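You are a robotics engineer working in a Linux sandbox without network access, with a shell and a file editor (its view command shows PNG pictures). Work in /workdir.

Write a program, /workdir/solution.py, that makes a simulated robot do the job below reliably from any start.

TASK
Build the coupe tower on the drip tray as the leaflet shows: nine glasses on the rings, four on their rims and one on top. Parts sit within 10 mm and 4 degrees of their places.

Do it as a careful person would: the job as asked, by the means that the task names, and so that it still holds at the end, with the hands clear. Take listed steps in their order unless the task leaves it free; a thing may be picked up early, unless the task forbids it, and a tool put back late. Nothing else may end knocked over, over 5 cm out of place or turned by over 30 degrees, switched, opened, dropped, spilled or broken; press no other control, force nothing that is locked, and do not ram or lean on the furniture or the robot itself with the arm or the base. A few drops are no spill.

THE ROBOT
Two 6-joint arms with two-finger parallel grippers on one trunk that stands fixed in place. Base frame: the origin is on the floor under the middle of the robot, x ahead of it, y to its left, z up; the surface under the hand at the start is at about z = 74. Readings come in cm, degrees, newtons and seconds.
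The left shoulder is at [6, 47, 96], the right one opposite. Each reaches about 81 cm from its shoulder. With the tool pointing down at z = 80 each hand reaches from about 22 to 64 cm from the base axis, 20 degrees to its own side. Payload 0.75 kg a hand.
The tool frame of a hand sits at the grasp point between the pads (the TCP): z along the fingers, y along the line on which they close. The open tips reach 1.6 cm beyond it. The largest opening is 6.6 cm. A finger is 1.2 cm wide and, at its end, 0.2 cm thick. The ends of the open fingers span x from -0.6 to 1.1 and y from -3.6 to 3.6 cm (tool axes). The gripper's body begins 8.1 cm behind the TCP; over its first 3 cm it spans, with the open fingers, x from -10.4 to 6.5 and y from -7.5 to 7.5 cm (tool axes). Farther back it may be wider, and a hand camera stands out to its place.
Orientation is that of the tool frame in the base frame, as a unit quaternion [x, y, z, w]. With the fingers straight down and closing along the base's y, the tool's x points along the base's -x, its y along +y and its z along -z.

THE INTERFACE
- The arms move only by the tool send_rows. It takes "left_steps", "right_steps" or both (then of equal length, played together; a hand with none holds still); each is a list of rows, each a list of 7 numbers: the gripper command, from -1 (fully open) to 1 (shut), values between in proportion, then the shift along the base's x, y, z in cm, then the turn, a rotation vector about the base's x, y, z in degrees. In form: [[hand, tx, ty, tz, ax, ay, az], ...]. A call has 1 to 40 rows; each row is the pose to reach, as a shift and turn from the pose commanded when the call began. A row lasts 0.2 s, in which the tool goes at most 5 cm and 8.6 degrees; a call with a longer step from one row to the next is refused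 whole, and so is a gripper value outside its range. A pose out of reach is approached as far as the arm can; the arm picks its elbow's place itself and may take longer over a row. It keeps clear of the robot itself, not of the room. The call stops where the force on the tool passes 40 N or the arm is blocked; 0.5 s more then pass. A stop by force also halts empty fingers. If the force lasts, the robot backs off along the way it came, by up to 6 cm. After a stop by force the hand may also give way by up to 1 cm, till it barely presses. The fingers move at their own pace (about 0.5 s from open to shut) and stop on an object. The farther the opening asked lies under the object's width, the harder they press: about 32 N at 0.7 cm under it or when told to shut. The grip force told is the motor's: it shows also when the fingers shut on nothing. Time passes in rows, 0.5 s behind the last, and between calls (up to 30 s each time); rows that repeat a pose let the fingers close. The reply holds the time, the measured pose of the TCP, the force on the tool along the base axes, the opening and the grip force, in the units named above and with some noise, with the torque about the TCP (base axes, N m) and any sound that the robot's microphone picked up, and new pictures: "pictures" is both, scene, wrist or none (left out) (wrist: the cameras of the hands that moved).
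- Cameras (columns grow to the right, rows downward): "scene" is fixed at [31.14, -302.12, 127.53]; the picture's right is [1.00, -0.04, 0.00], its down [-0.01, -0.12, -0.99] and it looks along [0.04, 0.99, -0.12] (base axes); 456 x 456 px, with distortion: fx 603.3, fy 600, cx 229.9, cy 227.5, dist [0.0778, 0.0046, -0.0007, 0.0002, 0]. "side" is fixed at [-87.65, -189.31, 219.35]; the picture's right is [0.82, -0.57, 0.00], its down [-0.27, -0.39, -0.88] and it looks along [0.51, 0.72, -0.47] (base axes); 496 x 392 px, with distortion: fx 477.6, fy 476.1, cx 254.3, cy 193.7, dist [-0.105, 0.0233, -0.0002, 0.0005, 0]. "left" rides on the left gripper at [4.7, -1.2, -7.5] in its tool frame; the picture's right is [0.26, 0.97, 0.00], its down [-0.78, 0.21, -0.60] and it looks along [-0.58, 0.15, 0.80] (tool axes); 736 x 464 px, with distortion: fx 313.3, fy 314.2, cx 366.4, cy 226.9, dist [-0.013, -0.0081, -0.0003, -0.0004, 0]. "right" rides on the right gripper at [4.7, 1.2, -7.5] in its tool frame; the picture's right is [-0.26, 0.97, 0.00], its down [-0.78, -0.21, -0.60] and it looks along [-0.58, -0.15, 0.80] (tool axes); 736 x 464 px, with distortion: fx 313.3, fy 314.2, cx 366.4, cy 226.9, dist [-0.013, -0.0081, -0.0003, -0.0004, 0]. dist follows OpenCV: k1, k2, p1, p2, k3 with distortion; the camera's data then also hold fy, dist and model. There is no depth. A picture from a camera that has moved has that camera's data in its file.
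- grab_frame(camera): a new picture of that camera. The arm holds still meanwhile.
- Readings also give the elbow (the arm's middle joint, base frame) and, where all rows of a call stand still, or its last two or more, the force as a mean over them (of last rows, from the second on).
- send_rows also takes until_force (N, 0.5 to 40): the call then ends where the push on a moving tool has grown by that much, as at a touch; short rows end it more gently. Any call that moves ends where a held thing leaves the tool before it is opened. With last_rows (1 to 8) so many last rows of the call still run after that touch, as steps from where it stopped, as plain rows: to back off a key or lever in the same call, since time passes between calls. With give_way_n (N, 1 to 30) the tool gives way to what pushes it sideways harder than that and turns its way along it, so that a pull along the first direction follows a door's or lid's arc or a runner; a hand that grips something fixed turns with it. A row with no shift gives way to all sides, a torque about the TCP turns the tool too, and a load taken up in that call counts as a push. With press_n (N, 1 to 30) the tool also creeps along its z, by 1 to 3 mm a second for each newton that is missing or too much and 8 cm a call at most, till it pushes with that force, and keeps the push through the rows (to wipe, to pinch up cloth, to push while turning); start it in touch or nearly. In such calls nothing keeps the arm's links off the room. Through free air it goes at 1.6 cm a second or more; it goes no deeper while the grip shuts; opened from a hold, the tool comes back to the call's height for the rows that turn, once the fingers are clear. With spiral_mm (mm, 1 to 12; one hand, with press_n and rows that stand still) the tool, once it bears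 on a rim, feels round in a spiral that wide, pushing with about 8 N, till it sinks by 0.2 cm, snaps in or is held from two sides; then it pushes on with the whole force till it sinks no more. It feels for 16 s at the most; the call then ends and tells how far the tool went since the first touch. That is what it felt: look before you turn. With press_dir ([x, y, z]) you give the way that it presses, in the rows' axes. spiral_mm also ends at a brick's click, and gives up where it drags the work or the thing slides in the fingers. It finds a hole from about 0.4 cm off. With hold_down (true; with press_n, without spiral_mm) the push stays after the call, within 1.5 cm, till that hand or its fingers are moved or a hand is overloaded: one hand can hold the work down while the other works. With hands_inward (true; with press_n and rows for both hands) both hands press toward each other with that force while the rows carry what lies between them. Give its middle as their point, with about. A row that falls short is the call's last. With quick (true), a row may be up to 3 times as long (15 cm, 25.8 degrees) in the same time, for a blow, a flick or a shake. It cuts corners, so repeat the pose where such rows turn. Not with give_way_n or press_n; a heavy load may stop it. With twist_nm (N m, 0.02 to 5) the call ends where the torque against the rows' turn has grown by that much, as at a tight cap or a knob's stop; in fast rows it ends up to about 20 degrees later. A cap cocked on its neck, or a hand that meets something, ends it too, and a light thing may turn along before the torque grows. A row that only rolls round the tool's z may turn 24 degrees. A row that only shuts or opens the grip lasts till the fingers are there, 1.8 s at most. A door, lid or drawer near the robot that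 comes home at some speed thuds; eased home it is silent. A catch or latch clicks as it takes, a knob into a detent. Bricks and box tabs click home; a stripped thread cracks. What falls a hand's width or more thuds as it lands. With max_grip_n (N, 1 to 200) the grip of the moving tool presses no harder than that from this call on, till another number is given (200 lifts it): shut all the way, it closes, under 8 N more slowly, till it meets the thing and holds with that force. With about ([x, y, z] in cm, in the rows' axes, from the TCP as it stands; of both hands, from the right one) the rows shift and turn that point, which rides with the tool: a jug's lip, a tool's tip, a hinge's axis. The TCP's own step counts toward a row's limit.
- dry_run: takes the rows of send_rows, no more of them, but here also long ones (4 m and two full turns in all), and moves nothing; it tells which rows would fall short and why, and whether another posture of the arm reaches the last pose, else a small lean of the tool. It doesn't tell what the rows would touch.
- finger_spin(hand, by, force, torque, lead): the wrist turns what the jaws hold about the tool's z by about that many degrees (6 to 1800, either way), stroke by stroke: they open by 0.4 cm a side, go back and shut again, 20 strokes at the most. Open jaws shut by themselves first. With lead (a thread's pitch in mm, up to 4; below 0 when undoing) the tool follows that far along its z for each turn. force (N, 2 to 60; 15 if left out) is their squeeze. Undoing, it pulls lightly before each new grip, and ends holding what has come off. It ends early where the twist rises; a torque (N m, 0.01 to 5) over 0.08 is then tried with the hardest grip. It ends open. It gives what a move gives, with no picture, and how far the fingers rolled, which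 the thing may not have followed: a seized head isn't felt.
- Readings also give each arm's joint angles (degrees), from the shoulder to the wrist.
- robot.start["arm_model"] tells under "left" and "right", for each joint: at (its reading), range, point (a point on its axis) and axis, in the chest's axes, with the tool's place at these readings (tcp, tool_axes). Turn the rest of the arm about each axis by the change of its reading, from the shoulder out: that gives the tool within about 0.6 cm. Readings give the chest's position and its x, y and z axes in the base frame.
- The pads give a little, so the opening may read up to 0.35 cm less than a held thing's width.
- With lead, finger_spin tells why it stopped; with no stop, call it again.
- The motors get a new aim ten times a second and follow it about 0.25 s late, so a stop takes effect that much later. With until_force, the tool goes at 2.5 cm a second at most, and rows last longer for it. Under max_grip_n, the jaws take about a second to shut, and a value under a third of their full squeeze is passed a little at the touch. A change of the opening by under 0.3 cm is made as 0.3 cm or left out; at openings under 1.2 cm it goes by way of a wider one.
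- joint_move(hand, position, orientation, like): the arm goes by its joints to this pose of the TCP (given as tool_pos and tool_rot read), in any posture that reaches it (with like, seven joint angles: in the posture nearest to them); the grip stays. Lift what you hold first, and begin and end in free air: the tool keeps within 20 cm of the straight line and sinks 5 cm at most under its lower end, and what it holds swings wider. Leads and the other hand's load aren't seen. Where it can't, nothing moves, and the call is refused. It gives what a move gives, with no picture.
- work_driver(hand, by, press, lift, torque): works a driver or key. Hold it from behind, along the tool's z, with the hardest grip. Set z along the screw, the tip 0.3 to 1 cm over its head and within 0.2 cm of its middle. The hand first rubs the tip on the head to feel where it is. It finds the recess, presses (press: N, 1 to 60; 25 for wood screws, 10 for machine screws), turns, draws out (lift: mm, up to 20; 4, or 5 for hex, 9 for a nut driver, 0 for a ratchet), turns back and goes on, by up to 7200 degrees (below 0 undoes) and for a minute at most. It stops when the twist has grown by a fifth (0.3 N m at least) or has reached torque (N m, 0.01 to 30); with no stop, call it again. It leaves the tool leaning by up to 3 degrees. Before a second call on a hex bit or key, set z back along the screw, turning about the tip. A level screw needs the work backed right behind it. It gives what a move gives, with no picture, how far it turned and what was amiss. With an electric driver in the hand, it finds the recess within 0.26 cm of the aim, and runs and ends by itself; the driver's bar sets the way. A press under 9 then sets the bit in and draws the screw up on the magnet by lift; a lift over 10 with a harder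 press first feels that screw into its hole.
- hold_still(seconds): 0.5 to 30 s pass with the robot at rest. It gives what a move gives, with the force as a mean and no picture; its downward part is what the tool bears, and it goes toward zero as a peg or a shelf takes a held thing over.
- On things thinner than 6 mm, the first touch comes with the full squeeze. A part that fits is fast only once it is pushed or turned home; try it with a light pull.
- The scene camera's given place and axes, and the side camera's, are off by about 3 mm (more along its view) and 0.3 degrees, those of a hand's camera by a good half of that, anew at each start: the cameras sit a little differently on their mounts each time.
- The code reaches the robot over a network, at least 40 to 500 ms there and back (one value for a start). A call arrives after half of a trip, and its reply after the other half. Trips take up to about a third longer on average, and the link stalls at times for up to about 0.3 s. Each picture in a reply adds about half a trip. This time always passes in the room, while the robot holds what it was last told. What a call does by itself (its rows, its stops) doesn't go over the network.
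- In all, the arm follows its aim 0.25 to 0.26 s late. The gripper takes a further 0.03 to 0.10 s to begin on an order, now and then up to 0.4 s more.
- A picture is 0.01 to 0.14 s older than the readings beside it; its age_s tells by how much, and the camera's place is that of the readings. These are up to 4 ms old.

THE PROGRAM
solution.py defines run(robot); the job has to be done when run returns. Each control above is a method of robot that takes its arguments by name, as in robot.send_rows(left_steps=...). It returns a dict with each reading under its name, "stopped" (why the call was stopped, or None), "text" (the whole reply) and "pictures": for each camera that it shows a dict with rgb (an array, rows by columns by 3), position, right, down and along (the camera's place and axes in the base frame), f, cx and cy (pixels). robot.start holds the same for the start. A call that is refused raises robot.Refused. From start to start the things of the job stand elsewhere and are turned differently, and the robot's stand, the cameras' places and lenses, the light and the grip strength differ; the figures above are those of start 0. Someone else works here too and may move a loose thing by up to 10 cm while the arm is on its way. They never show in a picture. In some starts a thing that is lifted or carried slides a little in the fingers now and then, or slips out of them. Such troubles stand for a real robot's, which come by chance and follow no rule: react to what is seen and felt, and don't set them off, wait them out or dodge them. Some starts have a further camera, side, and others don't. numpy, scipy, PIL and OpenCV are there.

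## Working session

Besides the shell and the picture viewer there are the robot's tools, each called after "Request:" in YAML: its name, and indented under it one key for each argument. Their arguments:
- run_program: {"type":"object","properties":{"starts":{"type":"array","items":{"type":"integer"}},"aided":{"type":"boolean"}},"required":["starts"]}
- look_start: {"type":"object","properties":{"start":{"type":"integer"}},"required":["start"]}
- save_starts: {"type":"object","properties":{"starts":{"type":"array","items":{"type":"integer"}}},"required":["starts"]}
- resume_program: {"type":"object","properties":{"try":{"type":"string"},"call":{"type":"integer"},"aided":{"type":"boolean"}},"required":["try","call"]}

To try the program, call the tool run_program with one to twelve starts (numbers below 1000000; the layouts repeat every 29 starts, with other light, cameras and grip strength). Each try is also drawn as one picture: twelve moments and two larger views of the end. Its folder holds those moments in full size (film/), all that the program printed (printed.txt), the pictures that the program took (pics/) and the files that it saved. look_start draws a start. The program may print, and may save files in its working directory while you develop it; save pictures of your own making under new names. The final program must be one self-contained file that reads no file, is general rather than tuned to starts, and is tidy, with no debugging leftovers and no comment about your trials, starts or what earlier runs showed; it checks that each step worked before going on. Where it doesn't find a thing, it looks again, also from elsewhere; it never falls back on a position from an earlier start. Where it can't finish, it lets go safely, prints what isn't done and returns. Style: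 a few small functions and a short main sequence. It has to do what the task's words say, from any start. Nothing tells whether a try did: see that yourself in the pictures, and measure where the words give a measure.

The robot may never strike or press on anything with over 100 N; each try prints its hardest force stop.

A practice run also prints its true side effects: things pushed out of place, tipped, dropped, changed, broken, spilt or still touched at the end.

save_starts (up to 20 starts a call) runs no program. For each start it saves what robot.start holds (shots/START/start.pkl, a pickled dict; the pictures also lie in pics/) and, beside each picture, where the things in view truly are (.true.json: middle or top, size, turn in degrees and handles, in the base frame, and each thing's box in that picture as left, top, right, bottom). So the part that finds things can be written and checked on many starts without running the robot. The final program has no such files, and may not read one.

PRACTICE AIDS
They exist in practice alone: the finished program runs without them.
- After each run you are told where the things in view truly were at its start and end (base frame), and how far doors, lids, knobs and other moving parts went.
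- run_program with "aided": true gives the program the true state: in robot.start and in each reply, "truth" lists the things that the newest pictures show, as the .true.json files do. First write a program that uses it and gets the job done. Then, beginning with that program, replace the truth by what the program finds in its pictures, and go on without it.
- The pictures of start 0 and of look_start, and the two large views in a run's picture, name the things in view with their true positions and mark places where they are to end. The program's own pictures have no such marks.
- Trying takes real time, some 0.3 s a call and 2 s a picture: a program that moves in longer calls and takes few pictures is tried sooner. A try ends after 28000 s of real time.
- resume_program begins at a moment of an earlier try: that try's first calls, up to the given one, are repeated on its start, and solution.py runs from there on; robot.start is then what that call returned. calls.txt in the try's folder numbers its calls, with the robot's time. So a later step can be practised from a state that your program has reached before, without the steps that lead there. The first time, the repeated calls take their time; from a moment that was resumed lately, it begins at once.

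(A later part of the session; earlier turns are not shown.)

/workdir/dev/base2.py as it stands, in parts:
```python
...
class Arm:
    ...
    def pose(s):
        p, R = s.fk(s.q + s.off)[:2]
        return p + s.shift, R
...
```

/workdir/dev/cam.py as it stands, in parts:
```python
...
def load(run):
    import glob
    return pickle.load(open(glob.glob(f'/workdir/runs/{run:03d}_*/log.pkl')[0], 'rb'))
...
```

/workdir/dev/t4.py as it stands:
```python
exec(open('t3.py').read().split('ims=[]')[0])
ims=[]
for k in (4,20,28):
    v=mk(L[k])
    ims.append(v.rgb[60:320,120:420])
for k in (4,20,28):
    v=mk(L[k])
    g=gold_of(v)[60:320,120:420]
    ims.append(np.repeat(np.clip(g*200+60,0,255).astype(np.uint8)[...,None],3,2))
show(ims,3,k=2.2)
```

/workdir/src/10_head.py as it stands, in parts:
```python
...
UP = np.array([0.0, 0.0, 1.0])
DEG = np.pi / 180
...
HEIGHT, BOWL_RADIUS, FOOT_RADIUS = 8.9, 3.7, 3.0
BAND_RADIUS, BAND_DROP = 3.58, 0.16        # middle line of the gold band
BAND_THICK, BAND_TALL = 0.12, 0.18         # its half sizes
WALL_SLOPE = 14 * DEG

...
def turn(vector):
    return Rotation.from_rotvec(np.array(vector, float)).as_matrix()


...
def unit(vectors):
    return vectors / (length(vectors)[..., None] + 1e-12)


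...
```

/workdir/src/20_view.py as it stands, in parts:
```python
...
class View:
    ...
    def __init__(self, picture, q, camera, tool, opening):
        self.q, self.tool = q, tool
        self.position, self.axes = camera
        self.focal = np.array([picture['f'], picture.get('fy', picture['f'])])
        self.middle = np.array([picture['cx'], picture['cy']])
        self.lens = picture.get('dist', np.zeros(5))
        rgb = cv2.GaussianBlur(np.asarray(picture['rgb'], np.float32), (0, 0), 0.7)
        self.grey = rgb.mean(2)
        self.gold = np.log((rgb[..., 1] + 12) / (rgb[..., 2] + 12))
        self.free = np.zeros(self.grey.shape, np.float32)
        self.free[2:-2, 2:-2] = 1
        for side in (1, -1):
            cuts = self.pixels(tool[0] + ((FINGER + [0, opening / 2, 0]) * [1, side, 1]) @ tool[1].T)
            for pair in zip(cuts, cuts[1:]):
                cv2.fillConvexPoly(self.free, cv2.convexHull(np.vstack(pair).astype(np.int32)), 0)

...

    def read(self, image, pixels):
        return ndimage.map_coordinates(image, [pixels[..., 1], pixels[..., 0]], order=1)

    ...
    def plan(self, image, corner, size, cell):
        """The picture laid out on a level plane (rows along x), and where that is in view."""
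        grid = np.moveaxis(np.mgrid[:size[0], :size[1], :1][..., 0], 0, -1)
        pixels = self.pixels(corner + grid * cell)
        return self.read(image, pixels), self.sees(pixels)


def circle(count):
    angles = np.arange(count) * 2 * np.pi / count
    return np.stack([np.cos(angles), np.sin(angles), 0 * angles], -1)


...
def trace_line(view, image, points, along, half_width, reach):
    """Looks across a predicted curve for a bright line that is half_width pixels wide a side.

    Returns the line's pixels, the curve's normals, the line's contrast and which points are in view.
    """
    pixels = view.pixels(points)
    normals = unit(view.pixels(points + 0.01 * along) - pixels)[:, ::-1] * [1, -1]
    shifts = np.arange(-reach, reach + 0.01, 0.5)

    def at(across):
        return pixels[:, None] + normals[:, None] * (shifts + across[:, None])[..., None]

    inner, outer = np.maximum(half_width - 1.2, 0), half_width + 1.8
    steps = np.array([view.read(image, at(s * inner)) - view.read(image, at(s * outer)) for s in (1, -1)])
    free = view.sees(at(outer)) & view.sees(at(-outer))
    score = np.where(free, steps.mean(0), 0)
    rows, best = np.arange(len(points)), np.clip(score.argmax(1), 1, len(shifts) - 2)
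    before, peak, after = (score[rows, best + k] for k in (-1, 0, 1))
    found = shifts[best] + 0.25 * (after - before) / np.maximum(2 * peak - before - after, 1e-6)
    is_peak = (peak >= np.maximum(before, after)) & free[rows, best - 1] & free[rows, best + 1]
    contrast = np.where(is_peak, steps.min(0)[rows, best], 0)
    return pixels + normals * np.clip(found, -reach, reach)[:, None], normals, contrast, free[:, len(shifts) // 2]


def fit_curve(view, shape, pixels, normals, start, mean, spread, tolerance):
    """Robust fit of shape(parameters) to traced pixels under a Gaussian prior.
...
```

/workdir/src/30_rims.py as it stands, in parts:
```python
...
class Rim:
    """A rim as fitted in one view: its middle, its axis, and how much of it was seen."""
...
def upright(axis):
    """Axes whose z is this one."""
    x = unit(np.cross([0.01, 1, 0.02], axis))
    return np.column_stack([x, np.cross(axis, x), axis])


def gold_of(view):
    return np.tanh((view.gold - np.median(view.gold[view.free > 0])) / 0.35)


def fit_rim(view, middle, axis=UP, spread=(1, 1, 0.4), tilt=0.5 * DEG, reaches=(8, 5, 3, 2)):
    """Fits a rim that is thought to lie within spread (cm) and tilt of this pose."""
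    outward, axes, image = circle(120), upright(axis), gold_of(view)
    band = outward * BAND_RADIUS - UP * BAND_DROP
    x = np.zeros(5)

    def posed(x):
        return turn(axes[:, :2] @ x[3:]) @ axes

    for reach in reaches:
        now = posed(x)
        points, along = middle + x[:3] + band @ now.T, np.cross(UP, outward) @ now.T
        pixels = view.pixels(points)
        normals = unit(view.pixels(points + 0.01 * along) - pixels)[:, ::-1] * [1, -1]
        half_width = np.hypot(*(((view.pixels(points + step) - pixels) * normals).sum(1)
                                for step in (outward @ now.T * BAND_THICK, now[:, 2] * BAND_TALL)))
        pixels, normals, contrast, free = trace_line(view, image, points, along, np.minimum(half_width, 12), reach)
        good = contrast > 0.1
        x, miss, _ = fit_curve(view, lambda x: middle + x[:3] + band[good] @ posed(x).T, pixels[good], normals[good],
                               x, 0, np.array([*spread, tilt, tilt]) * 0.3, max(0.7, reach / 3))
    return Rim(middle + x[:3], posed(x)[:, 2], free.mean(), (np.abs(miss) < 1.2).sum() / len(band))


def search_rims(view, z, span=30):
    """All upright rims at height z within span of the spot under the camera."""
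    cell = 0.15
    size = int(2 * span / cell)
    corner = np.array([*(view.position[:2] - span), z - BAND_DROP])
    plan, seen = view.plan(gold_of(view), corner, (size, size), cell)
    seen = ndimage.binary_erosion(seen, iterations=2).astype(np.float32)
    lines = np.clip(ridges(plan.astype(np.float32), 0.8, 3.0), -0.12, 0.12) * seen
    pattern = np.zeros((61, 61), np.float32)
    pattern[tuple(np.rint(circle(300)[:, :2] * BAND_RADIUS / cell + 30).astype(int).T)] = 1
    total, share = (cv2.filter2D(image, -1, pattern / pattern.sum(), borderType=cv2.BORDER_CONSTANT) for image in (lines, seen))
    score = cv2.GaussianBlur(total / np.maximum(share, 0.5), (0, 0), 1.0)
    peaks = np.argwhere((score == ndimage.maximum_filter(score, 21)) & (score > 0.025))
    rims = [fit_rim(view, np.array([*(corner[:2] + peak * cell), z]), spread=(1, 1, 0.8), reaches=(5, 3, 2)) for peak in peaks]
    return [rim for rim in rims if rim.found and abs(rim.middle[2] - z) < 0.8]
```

View /workdir/dev/v.png

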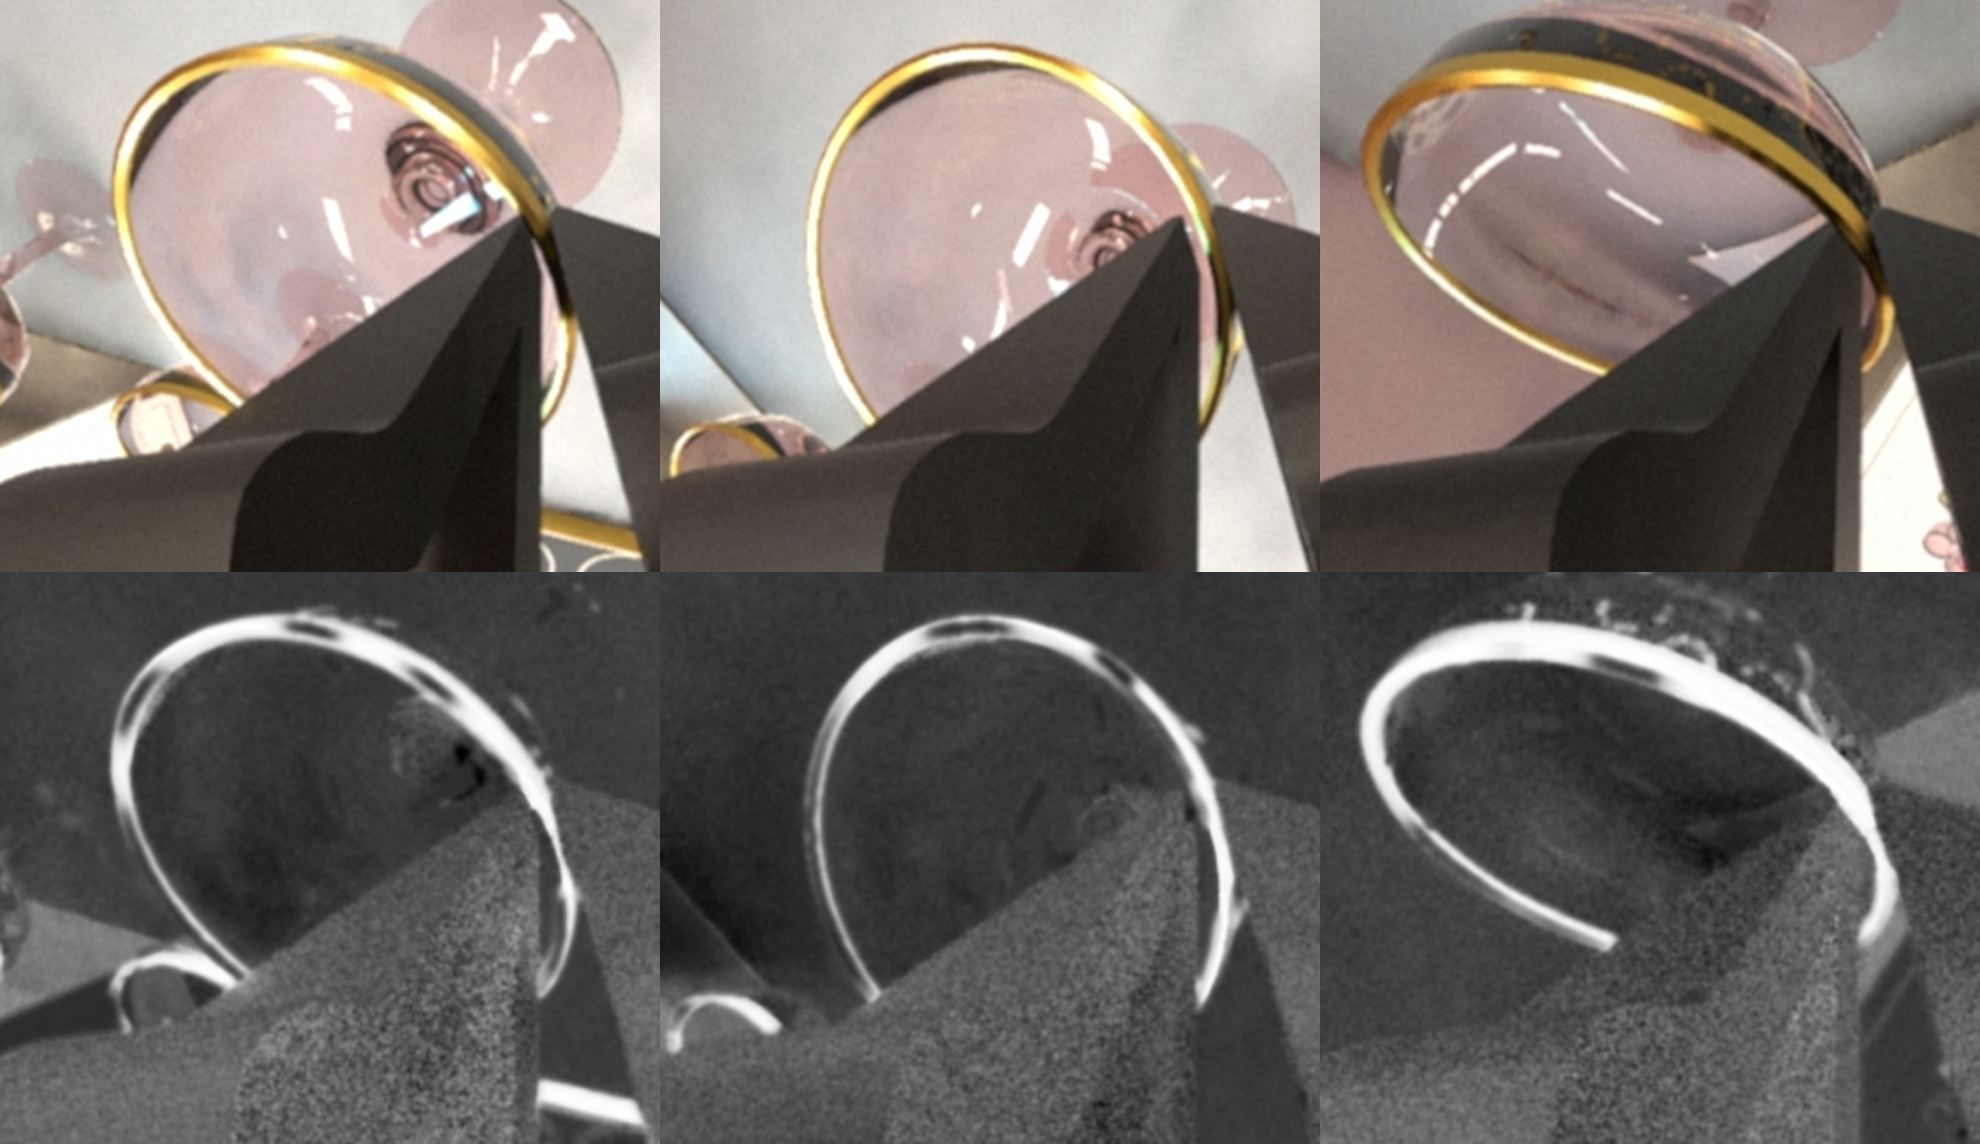

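```bash
cd /workdir; python3 - <<'E'
s=open('src/10_head.py').read()
s=s.replace("""BAND_RADIUS, BAND_DROP = 3.58, 0.16        # middle line of the gold band
BAND_THICK, BAND_TALL = 0.12, 0.18         # its half sizes
""","""BAND_RADIUS, BAND_DROP = 3.58, 0.16        # middle line of the gold band
BAND_CUT = np.array([[3.46, -0.12], [3.5, -0.035], [3.58, 0], [3.66, -0.035], [3.7, -0.12], [3.63, -0.36], [3.5, -0.2]])
""")
open('src/10_head.py','w').write(s)
s=open('src/20_view.py').read()
s=s.replace("""        self.gold = np.log((rgb[..., 1] + 12) / (rgb[..., 2] + 12))
""","""        yellow = np.log((rgb[..., 1] + 12) / (rgb[..., 2] + 12))
        self.gold = np.tanh((yellow - np.median(yellow[:200])) / 0.35)
        self.gold_or_glint = np.maximum(self.gold, np.clip((rgb[..., 1] - 215) / 45, -1, 1))
""")
open('src/20_view.py','w').write(s)
s=open('src/30_rims.py').read()
a=s.index('def gold_of'); b=s.index('def search_rims')
s=s[:a]+'''def fit_rim(view, middle, axis=UP, spread=(1, 1, 0.4), tilt=0.5 * DEG, reaches=(8, 5, 3, 2)):
    """Fits a rim that is thought to lie within spread (cm) and tilt of this pose."""
    outward, axes, x = circle(120), upright(axis), np.zeros(5)
    cuts = outward[:, None] * BAND_CUT[:, :1] + UP * BAND_CUT[:, 1:]
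    rows = np.arange(len(cuts))

    def posed(x, points):
        return middle + x[:3] + points @ (turn(axes[:, :2] @ x[3:]) @ axes).T

    for reach in reaches:
        along = np.cross(UP, outward) @ axes.T
        across = (view.pixels(posed(x, cuts)) * view.normals(posed(x, cuts[:, 2]), along)[:, None]).sum(2)
        band = (cuts[rows, across.argmin(1)] + cuts[rows, across.argmax(1)]) / 2
        image = view.gold_or_glint if reach <= 3 else view.gold
        pixels, normals, contrast, free = trace_line(view, image, posed(x, band), along,
                                                     np.minimum(np.ptp(across, axis=1) / 2, 12), reach)
        good = contrast > 0.1
        x, miss, _ = fit_curve(view, lambda x: posed(x, band[good]), pixels[good], normals[good],
                               x, 0, np.array([*spread, tilt, tilt]) * 0.3, max(0.7, reach / 3))
    return Rim(middle + x[:3], posed(x, UP) - posed(x, 0 * UP), free.mean(), (np.abs(miss) < 1.2).sum() / len(band))


'''+s[b:]
s=s.replace("view.plan(gold_of(view),","view.plan(view.gold,")
open('src/30_rims.py','w').write(s)
s=open('src/20_view.py').read()
s=s.replace("""    def read(self, image, pixels):""","""    def normals(self, points, along):
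        return unit(self.pixels(points + 0.01 * along) - self.pixels(points))[:, ::-1] * [1, -1]

    def read(self, image, pixels):""")
s=s.replace("""    pixels = view.pixels(points)
    normals = unit(view.pixels(points + 0.01 * along) - pixels)[:, ::-1] * [1, -1]
""","""    pixels, normals = view.pixels(points), view.normals(points, along)
""")
open('src/20_view.py','w').write(s)
E
cd dev; python3 t3.py; sed -i 's/gold_of(v)/v.gold_or_glint/' t4.py; python3 t4.py
```

```text
high   err [-0.09 -0.01 -0.41] tilt 1.7 0 axis [-1.15 -1.26] 0.98 0.94 tool [ 0.13 -3.75 11.84] [ 0.01 -0.18 -0.98]
hover  err [-0.15  0.01 -0.31] tilt 1.1 0 axis [-1.03 -0.45] 0.78 0.68 tool [ 0.1  -3.62  4.68] [ 0.   -0.22 -0.98]
in     err [-0.2   0.03 -0.28] tilt 0.8 0 axis [-0.69 -0.44] 0.74 0.61 tool [-0.04 -3.17  1.55] [ 0.   -0.23 -0.97]
shut   err [-0.23 -0.08 -0.21] tilt 1.2 1 axis [ 0.33 -1.18] 0.52 0.41 tool [ 0.15 -3.29  1.44] [ 0.02 -0.25 -0.97]
lift   err [-0.14 -0.1  -0.3 ] tilt 1.5 1 axis [-1.2 -0.9] 0.52 0.41 tool [ 0.17 -3.29  1.53] [ 0.01 -0.24 -0.97]
back   err [-0.09 -0.22 -0.25] tilt 0.5 2 axis [ 0.24 -0.38] 0.52 0.36 tool [ 0.18 -3.29  1.52] [ 0.01 -0.25 -0.97]
open   err [-0.19 -0.03 -0.28] tilt 1.0 0 axis [-0.92 -0.37] 0.72 0.57 tool [-0.   -3.2   1.57] [ 0.01 -0.23 -0.97]
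out    err [-0.13  0.03 -0.36] tilt 1.5 0 axis [-0.95 -1.21] 0.78 0.69 tool [ 0.09 -2.56  5.99] [ 0.02 -0.24 -0.97]
high   err [-0.   -0.   -0.35] tilt 1.6 0 axis [-0.96 -1.32] 0.97 0.82 tool [ 0.48 -3.74 10.92] [ 0.01 -0.3  -0.95]
hover  err [-0.09 -0.05 -0.31] tilt 0.8 0 axis [-0.72 -0.43] 0.8 0.55 tool [ 0.07 -3.3   4.66] [-0.   -0.32 -0.95]
in     err [-0.08 -0.06 -0.32] tilt 0.7 0 axis [-0.61 -0.28] 0.76 0.47 tool [ 0.17 -3.11  1.6 ] [-0.   -0.34 -0.94]
shut   err [-0.34 -0.08 -0.12] tilt 6.2 6 axis [-3.96 -4.73] 0.52 0.28 tool [ 0.35 -3.28  0.95] [ 0.03 -0.25 -0.97]
lift   err [-0.27 -0.07 -0.14] tilt 6.1 6 axis [-3.82 -4.79] 0.52 0.28 tool [ 0.33 -3.28  0.97] [ 0.04 -0.24 -0.97]
back   err [-0.15  0.07 -0.2 ] tilt 0.9 6 axis [-0.81 -0.43] 0.52 0.22 tool [ 0.01 -3.76  1.29] [ 0.   -0.34 -0.94]
open   err [ 0.03  0.07 -0.38] tilt 2.2 0 axis [-2.05 -0.75] 0.6 0.32 tool [ 0.25 -3.97  1.89] [-0.   -0.31 -0.95]
out    err [-0.06 -0.07 -0.3 ] tilt 1.0 0 axis [-0.59 -0.8 ] 0.82 0.61 tool [ 0.16 -3.18  6.29] [ 0.01 -0.34 -0.94]
high   err [-0.23 -0.09 -0.47] tilt 1.5 0 axis [-1.13 -1.05] 0.94 0.9 tool [ 0.12 -3.22 11.75] [ 0.36 -0.25 -0.9 ]
hover  err [-0.34 -0.09 -0.38] tilt 0.5 0 axis [-0.11 -0.48] 0.76 0.68 tool [-0.04 -3.36  4.67] [ 0.36 -0.27 -0.89]
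in     err [-0.3  -0.1  -0.38] tilt 0.6 0 axis [-0.48 -0.27] 0.72 0.62 tool [-0.25 -3.02  1.66] [ 0.36 -0.29 -0.89]
shut   err [-0.49 -0.33 -0.19] tilt 2.4 4 axis [-1.44 -1.97] 0.51 0.43 tool [ 0.16 -3.22  1.2 ] [ 0.37 -0.25 -0.9 ]
lift   err [-0.44 -0.35 -0.22] tilt 3.3 4 axis [-1.95 -2.62] 0.52 0.46 tool [ 0.17 -3.24  1.28] [ 0.37 -0.24 -0.9 ]
back   err [-0.42 -0.36 -0.22] tilt 2.4 4 axis [-1.19 -2.12] 0.51 0.43 tool [ 0.12 -3.2   1.33] [ 0.37 -0.25 -0.9 ]
open   err [-0.28 -0.03 -0.39] tilt 0.6 0 axis [-0.55 -0.29] 0.65 0.57 tool [-0.2  -3.76  1.88] [ 0.35 -0.28 -0.89]
out    err [-0.29 -0.06 -0.39] tilt 0.5 0 axis [-0.32 -0.43] 0.76 0.68 tool [-0.68 -3.25  6.3 ] [ 0.37 -0.3  -0.88]
high   err [ 0.01 -0.2  -0.33] tilt 1.0 0 axis [-0.94 -0.14] 1.0 0.67 tool [ 0.38 -3.67 11.22] [-0.38 -0.27 -0.89]
hover  err [-0.11 -0.18 -0.28] tilt 0.5 0 axis [-0.47 -0.18] 0.82 0.67 tool [ 0.19 -3.45  4.51] [-0.35 -0.29 -0.89]
in     err [-0.12 -0.15 -0.27] tilt 0.9 0 axis [-0.88 -0.15] 0.78 0.57 tool [ 0.33 -3.47  1.58] [-0.36 -0.28 -0.89]
shut   err [-0.33 -0.22 -0.23] tilt 1.8 2 axis [-1.84  0.06] 0.57 0.5 tool [ 0.64 -3.27  1.19] [-0.36 -0.26 -0.9 ]
lift   err [-0.13 -0.2  -0.31] tilt 2.8 2 axis [-2.55  1.07] 0.57 0.52 tool [ 0.63 -3.32  1.31] [-0.36 -0.24 -0.9 ]
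```

View /workdir/dev/v.png

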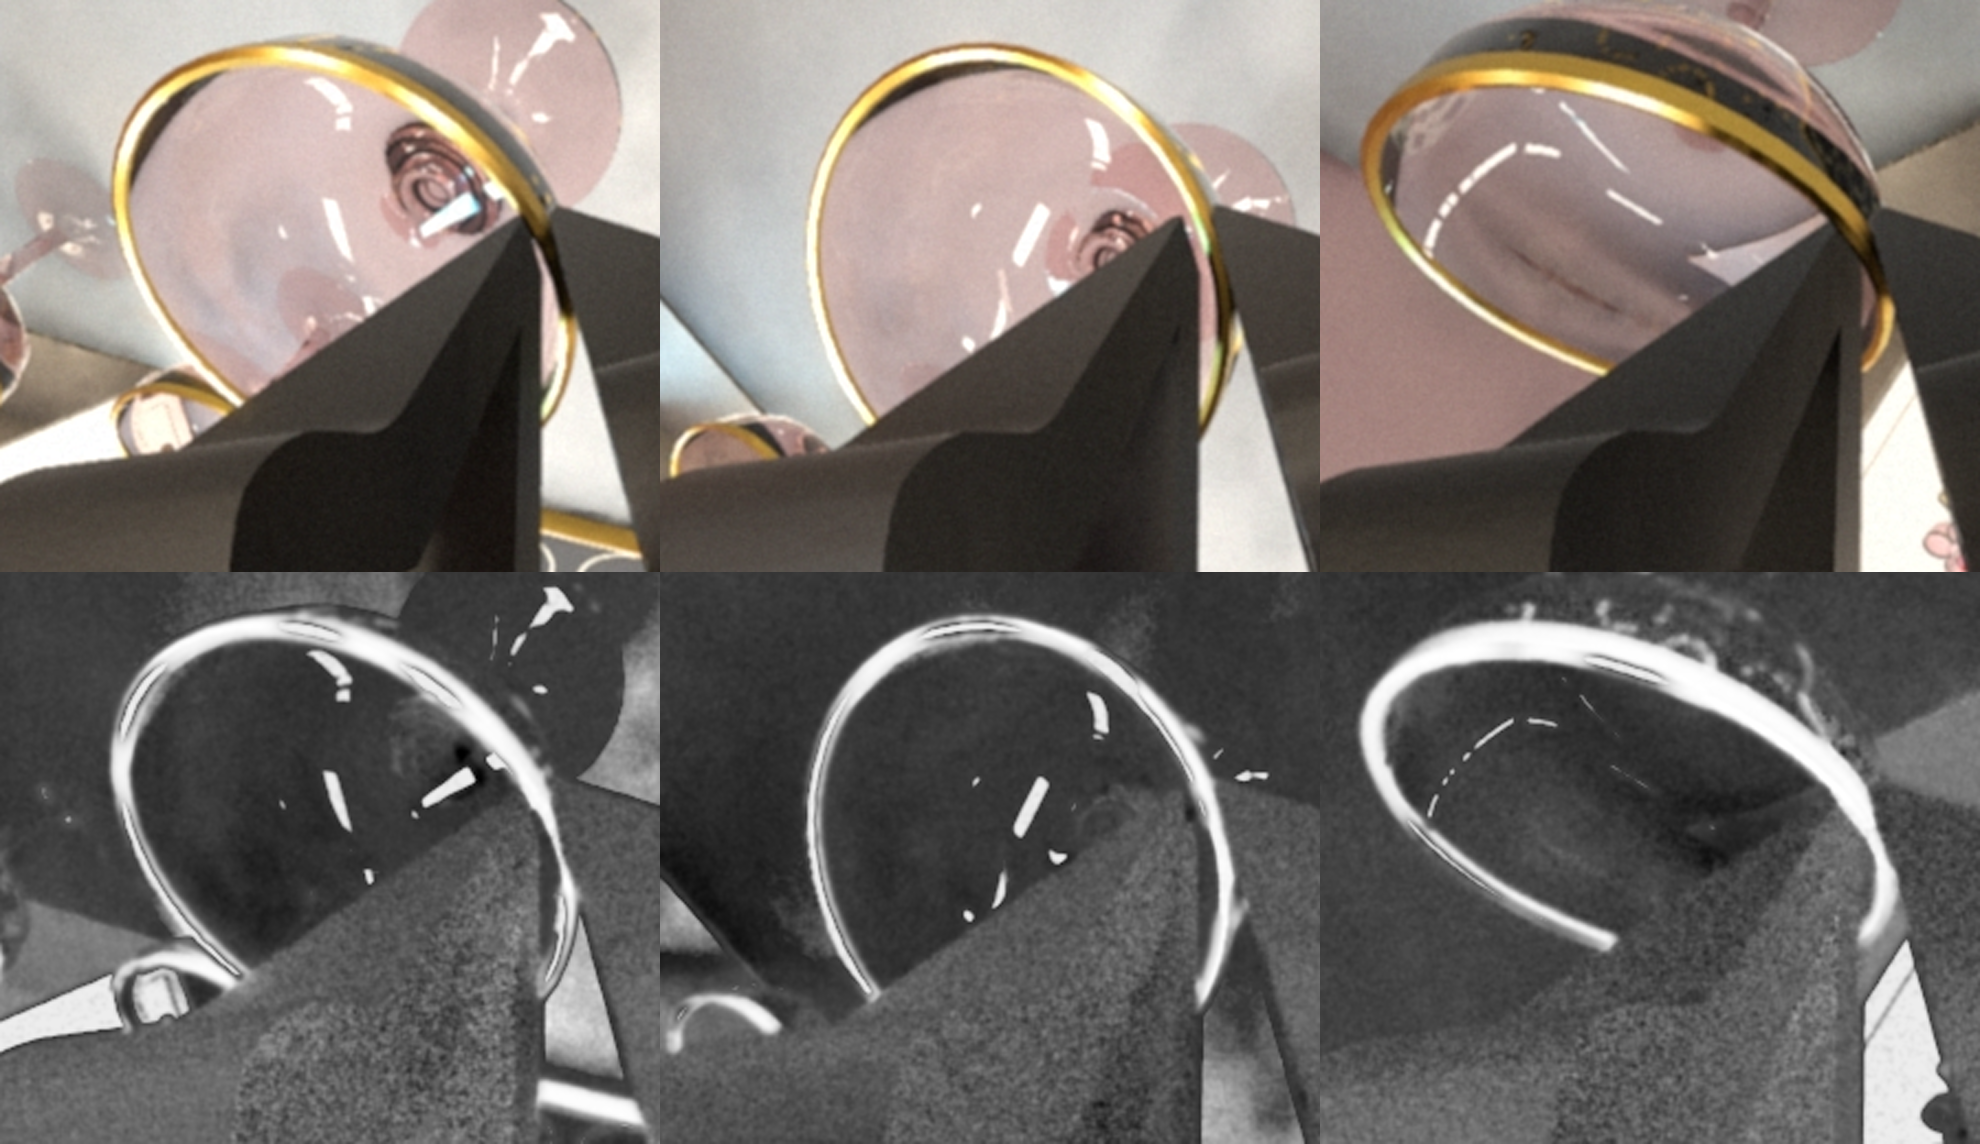

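```bash
cd /workdir/dev; cat layouts.py | head -60; python3 - <<'E'
import json,glob
for s in (0,22):
    T={}
    for f in glob.glob(f'/workdir/shots/{s}/pics/*.true.json'):
        d=json.load(open(f)); d=d if isinstance(d,list) else d.get('things',d)
        for t in d: T[(t['name'],tuple(t.get('centre',[])))]=t
    for k,t in T.items():
        if t['name']!='coupe': print(s,t)
E
```

```text
import json,glob,pickle,numpy as np,cv2
W=[]
for s in range(29):
    th={}
    for f in glob.glob(f'shots/{s}/pics/*.true.json'):
        for t in json.load(open(f))['things']:
            th[(t['name'],tuple(t['centre']))]=t
    st=pickle.load(open(f'shots/{s}/start.pkl','rb'))
    c=[t for t in th.values() if t['name']=='coupe']
    o=[t for t in th.values() if t['name']!='coupe']
    print(s,len(c),{tuple(t['size']) for t in c},{tuple(t['foot_top_z']) for t in c},[(t['name'],t['centre'],t['size'],t['yaw']) for t in o],st['left_tool_pos'],st['right_tool_pos'],st['chest position'],list(st['pictures']))
    im=np.full((400,500,3),255,np.uint8)
    P=lambda x,y:(int(250-y*3.6),int(380-x*3.6))
    for t in th.values():
        x,y,z=t['centre']
        if t['name']=='drip tray':
            a=np.radians(t['yaw']);R=np.array([[np.cos(a),-np.sin(a)],[np.sin(a),np.cos(a)]])
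            pts=[P(*(np.array([x,y])+R@np.array(p)*t['size'][0]/2)) for p in [(1,1),(1,-1),(-1,-1),(-1,1)]]
            cv2.polylines(im,[np.array(pts)],True,(0,0,0))
        else: cv2.circle(im,P(x,y),int(t['size'][0]/2*3.6),(0,0,255) if t['name']=='coupe' else (255,0,0))
    for y in(47,-47): cv2.circle(im,P(6,y),5,(0,128,0),-1)
    cv2.putText(im,str(s),(5,20),0,0.7,(0,0,0),2)
    cv2.rectangle(im,(0,0),(499,399),(0,0,0))
    W.append(im)
W.append(W[0]*0+255)
cv2.imwrite('dev/lay_a.png',np.vstack([np.hstack(W[i*4:i*4+4]) for i in range(4)]))
W+= [W[-1]]*2
cv2.imwrite('dev/lay_b.png',np.vstack([np.hstack(W[i*4:i*4+4]) for i in range(4,8)]))
0 {'name': 'drip tray', 'centre': [48.5, 7.0, 74.8], 'size': [25.0, 25.0, 1.6], 'yaw': -90.0, 'tilt': 0, 'foot_top_z': [74.0, 75.6], 'box': [12, -14, 267, 239]}
0 {'name': 'absinthe glass', 'centre': [36.7, -47.5, 79.0], 'size': [5.8, 5.8, 10.1], 'yaw': 90.0, 'tilt': 0, 'foot_top_z': [74.0, 84.1]}
22 {'name': 'drip tray', 'centre': [53.5, 2.0, 74.8], 'size': [25.0, 25.0, 1.6], 'yaw': -90.0, 'tilt': 0, 'foot_top_z': [74.0, 75.6], 'box': [-25, 125, -14, 152]}
22 {'name': 'absinthe glass', 'centre': [41.7, -52.5, 79.0], 'size': [5.8, 5.8, 10.1], 'yaw': 90.0, 'tilt': 0, 'foot_top_z': [74.0, 84.1]}
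```

View /workdir/dev/lay_a.png

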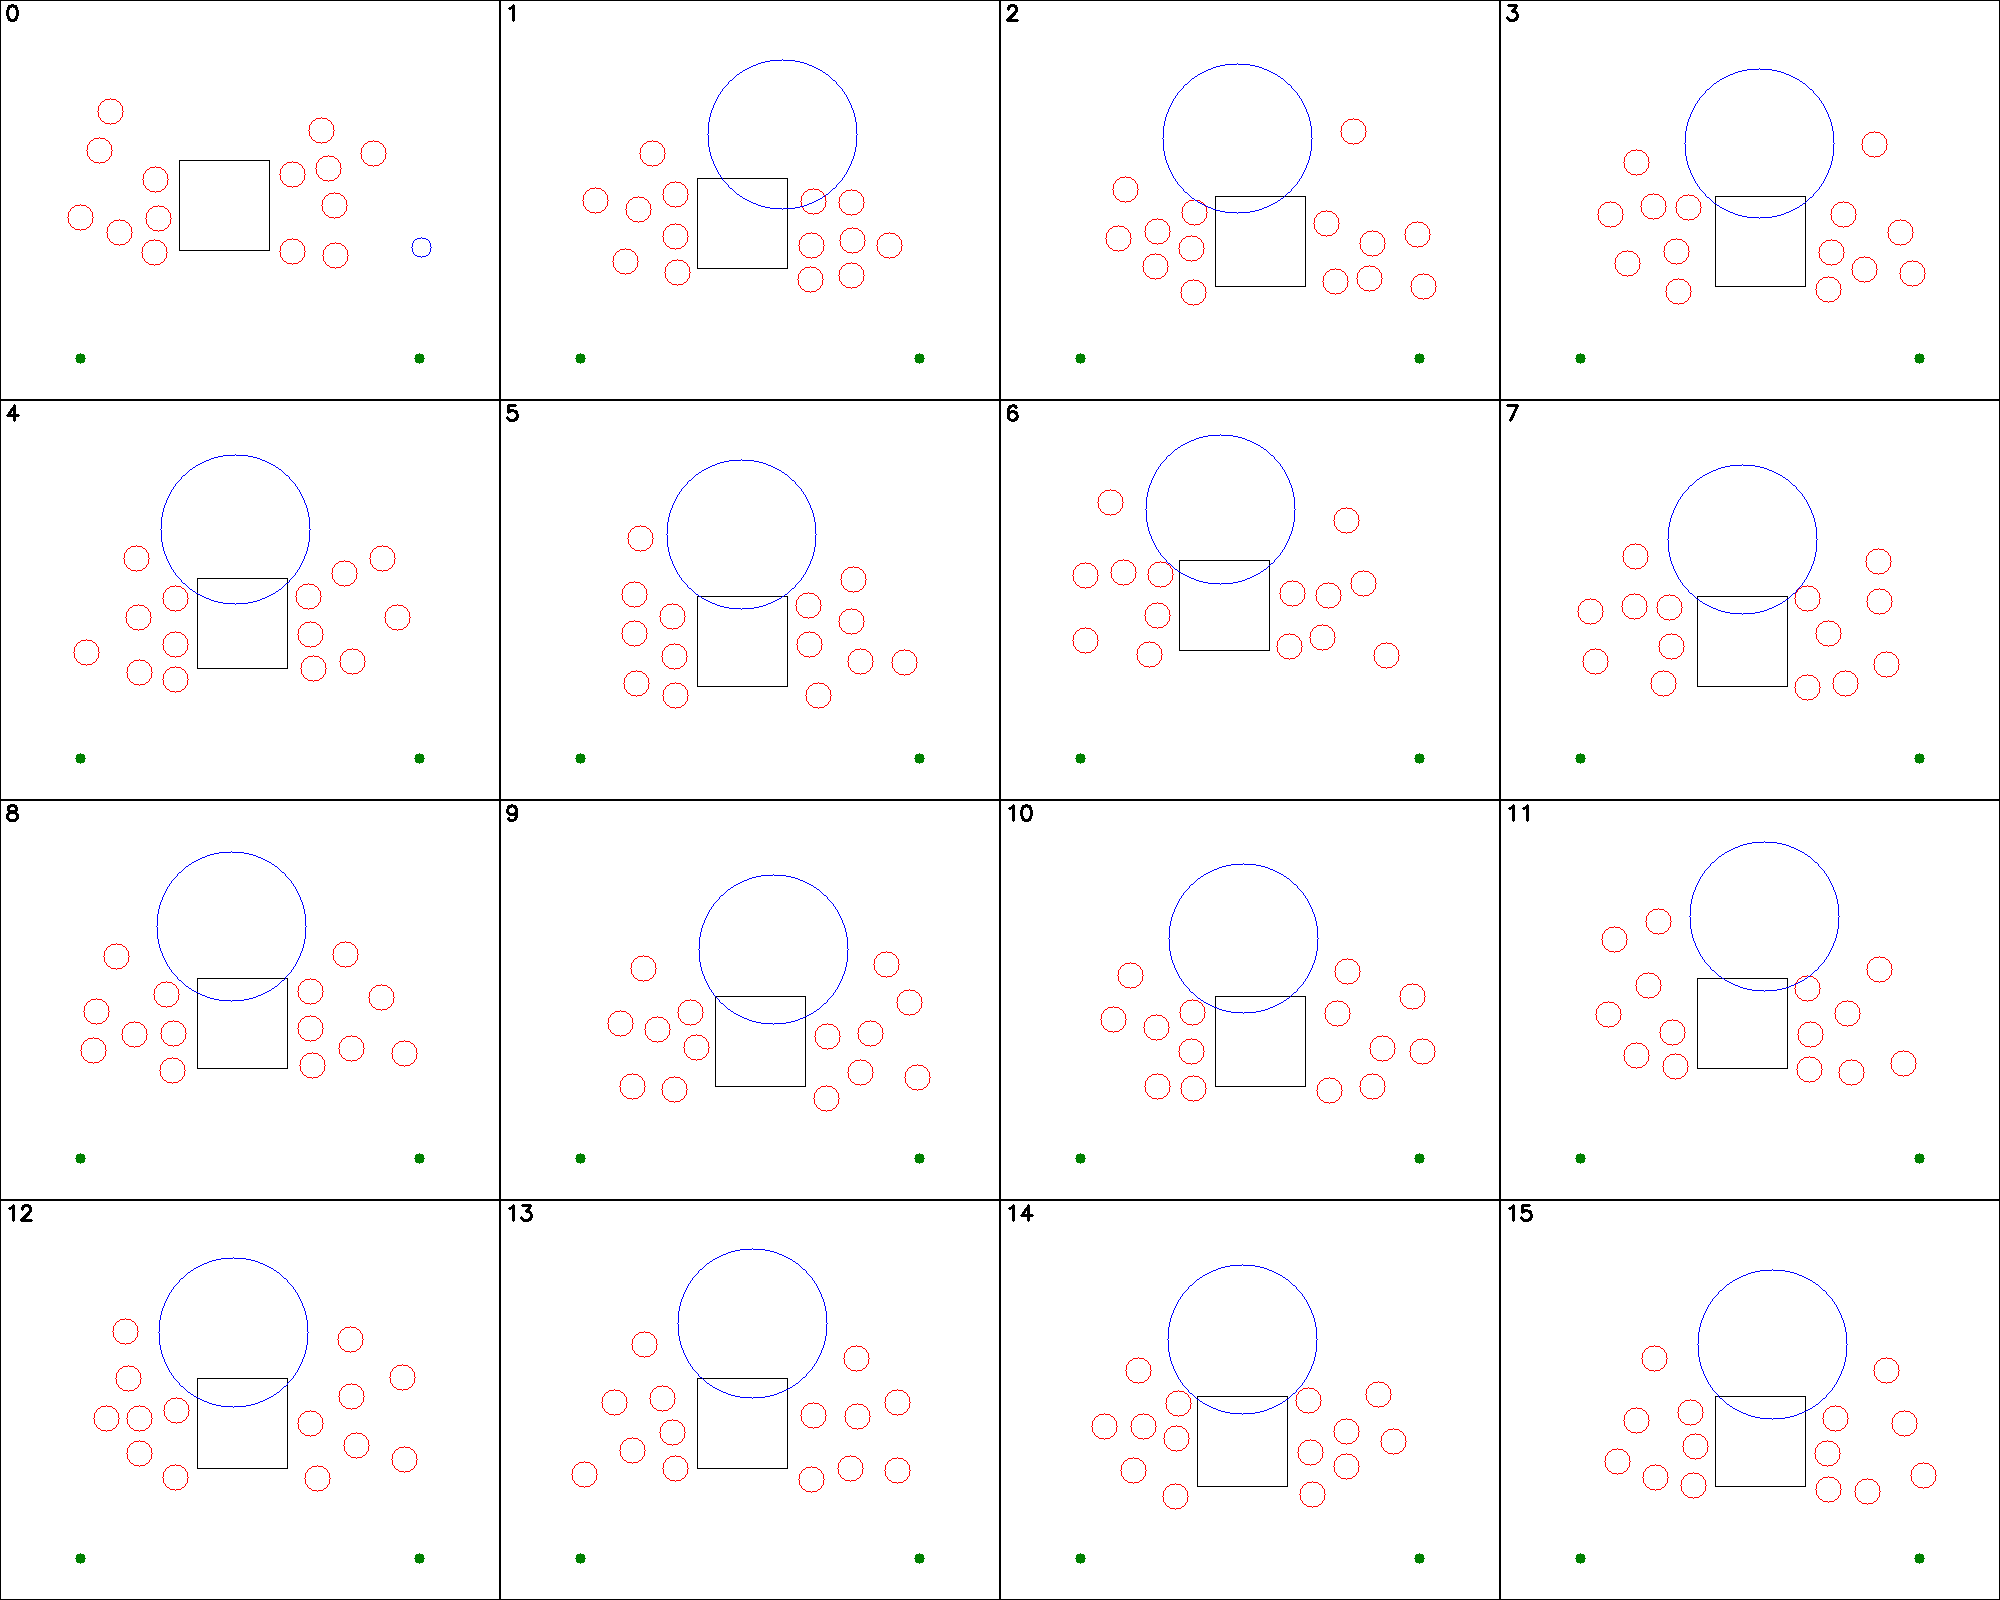

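```bash
cd /workdir/dev; python3 - <<'E'
import json,glob
for s in range(29):
    T={}
    for f in glob.glob(f'/workdir/shots/{s}/pics/*.true.json'):
        for t in json.load(open(f))['things']: T[(t['name'],tuple(t['centre']))]=t
    print(s,[(t['name'][:8],t['centre'],t['size'],t['yaw'],t['tilt']) for t in T.values() if t['name']!='coupe'])
E
cat /workdir/runs/008_start3/calls.txt | tail -5; ls /workdir/runs/008_start3/ /workdir/runs/008_start3/film
```

```text
0 [('drip tra', [48.5, 7.0, 74.8], [25.0, 25.0, 1.6], -90.0, 0), ('absinthe', [36.7, -47.5, 79.0], [5.8, 5.8, 10.1], 90.0, 0)]
1 [('drip tra', [43.5, 2.0, 74.8], [25.0, 25.0, 1.6], -90.0, 0), ('tower le', [68.3, -9.1, 87.3], [42.0, 19.3, 26.5], -91.0, 0)]
2 [('drip tra', [38.5, -3.0, 74.8], [25.0, 25.0, 1.6], -90.0, 0), ('tower le', [67.2, 3.5, 87.3], [42.0, 19.3, 26.5], -76.0, 0)]
3 [('drip tra', [38.5, -3.0, 74.8], [25.0, 25.0, 1.6], -90.0, 0), ('tower le', [65.8, -2.6, 87.3], [42.0, 19.3, 26.5], -97.0, 0)]
4 [('drip tra', [43.5, 2.0, 74.8], [25.0, 25.0, 1.6], -90.0, 0), ('tower le', [69.6, 4.0, 87.3], [42.0, 19.3, 26.5], -88.0, 0)]
5 [('drip tra', [38.5, 2.0, 74.8], [25.0, 25.0, 1.6], -90.0, 0), ('tower le', [68.2, 2.4, 87.3], [42.0, 19.3, 26.5], -76.0, 0)]
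6 [('drip tra', [48.5, 7.0, 74.8], [25.0, 25.0, 1.6], -90.0, 0), ('tower le', [75.1, 8.1, 87.3], [42.0, 19.3, 26.5], -94.0, 0)]
7 [('drip tra', [38.5, 2.0, 74.8], [25.0, 25.0, 1.6], -90.0, 0), ('tower le', [66.9, 2.0, 87.3], [42.0, 19.3, 26.5], -90.0, 0)]
8 [('drip tra', [43.5, 2.0, 74.8], [25.0, 25.0, 1.6], -90.0, 0), ('tower le', [70.5, 5.1, 87.3], [42.0, 19.3, 26.5], -88.0, 0)]
9 [('drip tra', [38.5, -3.0, 74.8], [25.0, 25.0, 1.6], -90.0, 0), ('tower le', [64.1, -6.4, 87.3], [42.0, 19.3, 26.5], -94.0, 0)]
10 [('drip tra', [38.5, -3.0, 74.8], [25.0, 25.0, 1.6], -90.0, 0), ('tower le', [67.2, 1.7, 87.3], [42.0, 19.3, 26.5], -94.0, 0)]
11 [('drip tra', [43.5, 2.0, 74.8], [25.0, 25.0, 1.6], -90.0, 0), ('tower le', [73.1, -4.0, 87.3], [42.0, 19.3, 26.5], -79.0, 0)]
12 [('drip tra', [43.5, 2.0, 74.8], [25.0, 25.0, 1.6], -90.0, 0), ('tower le', [68.7, 4.5, 87.3], [42.0, 19.3, 26.5], -92.0, 0)]
13 [('drip tra', [43.5, 2.0, 74.8], [25.0, 25.0, 1.6], -90.0, 0), ('tower le', [71.3, -0.7, 87.3], [42.0, 19.3, 26.5], -84.0, 0)]
14 [('drip tra', [38.5, 2.0, 74.8], [25.0, 25.0, 1.6], -90.0, 0), ('tower le', [66.9, 2.0, 87.3], [42.0, 19.3, 26.5], -90.0, 0)]
15 [('drip tra', [38.5, -3.0, 74.8], [25.0, 25.0, 1.6], -90.0, 0), ('tower le', [65.4, -6.2, 87.3], [42.0, 19.3, 26.5], -85.0, 0)]
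16 [('drip tra', [38.5, -3.0, 74.8], [25.0, 25.0, 1.6], -90.0, 0), ('tower le', [66.9, -3.0, 87.3], [42.0, 19.3, 26.5], -90.0, 0)]
17 [('drip tra', [38.5, 2.0, 74.8], [25.0, 25.0, 1.6], -90.0, 0), ('tower le', [65.6, 0.0, 87.3], [42.0, 19.3, 26.5], -85.0, 0)]
18 [('drip tra', [38.5, -3.0, 74.8], [25.0, 25.0, 1.6], -90.0, 0), ('tower le', [64.7, -5.3, 87.3], [42.0, 19.3, 26.5], -95.0, 0)]
19 [('absinthe', [35.5, -57.0, 79.0], [5.8, 5.8, 10.1], 90.0, 0), ('absinthe', [45.0, -57.0, 79.0], [5.8, 5.8, 10.1], 90.0, 0)]
20 [('drip tra', [38.5, -3.0, 74.8], [25.0, 25.0, 1.6], -90.0, 0), ('tower le', [66.2, -0.4, 87.3], [42.0, 19.3, 26.5], -99.0, 0)]
21 [('drip tra', [38.5, 2.0, 74.8], [25.0, 25.0, 1.6], -90.0, 0), ('tower le', [66.6, 1.6, 87.3], [42.0, 19.3, 26.5], -87.0, 0)]
22 [('drip tra', [53.5, 2.0, 74.8], [25.0, 25.0, 1.6], -90.0, 0), ('absinthe', [41.7, -52.5, 79.0], [5.8, 5.8, 10.1], 90.0, 0)]
23 [('drip tra', [43.5, 2.0, 74.8], [25.0, 25.0, 1.6], -90.0, 0), ('tower le', [70.0, -0.4, 87.3], [42.0, 19.3, 26.5], -95.0, 0)]
24 [('drip tra', [38.5, -3.0, 74.8], [25.0, 25.0, 1.6], -90.0, 0), ('tower le', [62.6, -1.7, 87.3], [42.0, 19.3, 26.5], -89.0, 0)]
25 [('drip tra', [38.5, 7.0, 74.8], [25.0, 25.0, 1.6], -90.0, 0), ('tower le', [65.0, 8.0, 87.3], [42.0, 19.3, 26.5], -88.0, 0)]
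26 [('drip tra', [43.5, 2.0, 74.8], [25.0, 25.0, 1.6], -90.0, 0), ('tower le', [72.8, 1.9, 87.3], [42.0, 19.3, 26.5], -88.0, 0)]
27 [('drip tra', [38.5, -3.0, 74.8], [25.0, 25.0, 1.6], -90.0, 0), ('tower le', [64.7, -2.7, 87.3], [42.0, 19.3, 26.5], -91.0, 0)]
28 [('drip tra', [43.5, 2.0, 74.8], [25.0, 25.0, 1.6], -90.0, 0), ('tower le', [73.6, 1.9, 87.3], [42.0, 19.3, 26.5], -79.0, 0)]
70 113.2 s send_rows
71 113.5 s grab_frame
72 115.5 s send_rows
73 115.8 s grab_frame
74 117.9 s send_rows
/workdir/runs/008_start3/:
calls.txt
film
film.png
log.pkl
pics
printed.txt
solution.py

/workdir/runs/008_start3/film:
00_0s.png
01_13s.png
02_19s.png
03_33s.png
04_44s.png
05_56s.png
06_62s.png
07_75s.png
08_90s.png
09_104s.png
10_111s.png
11_118s.png
```

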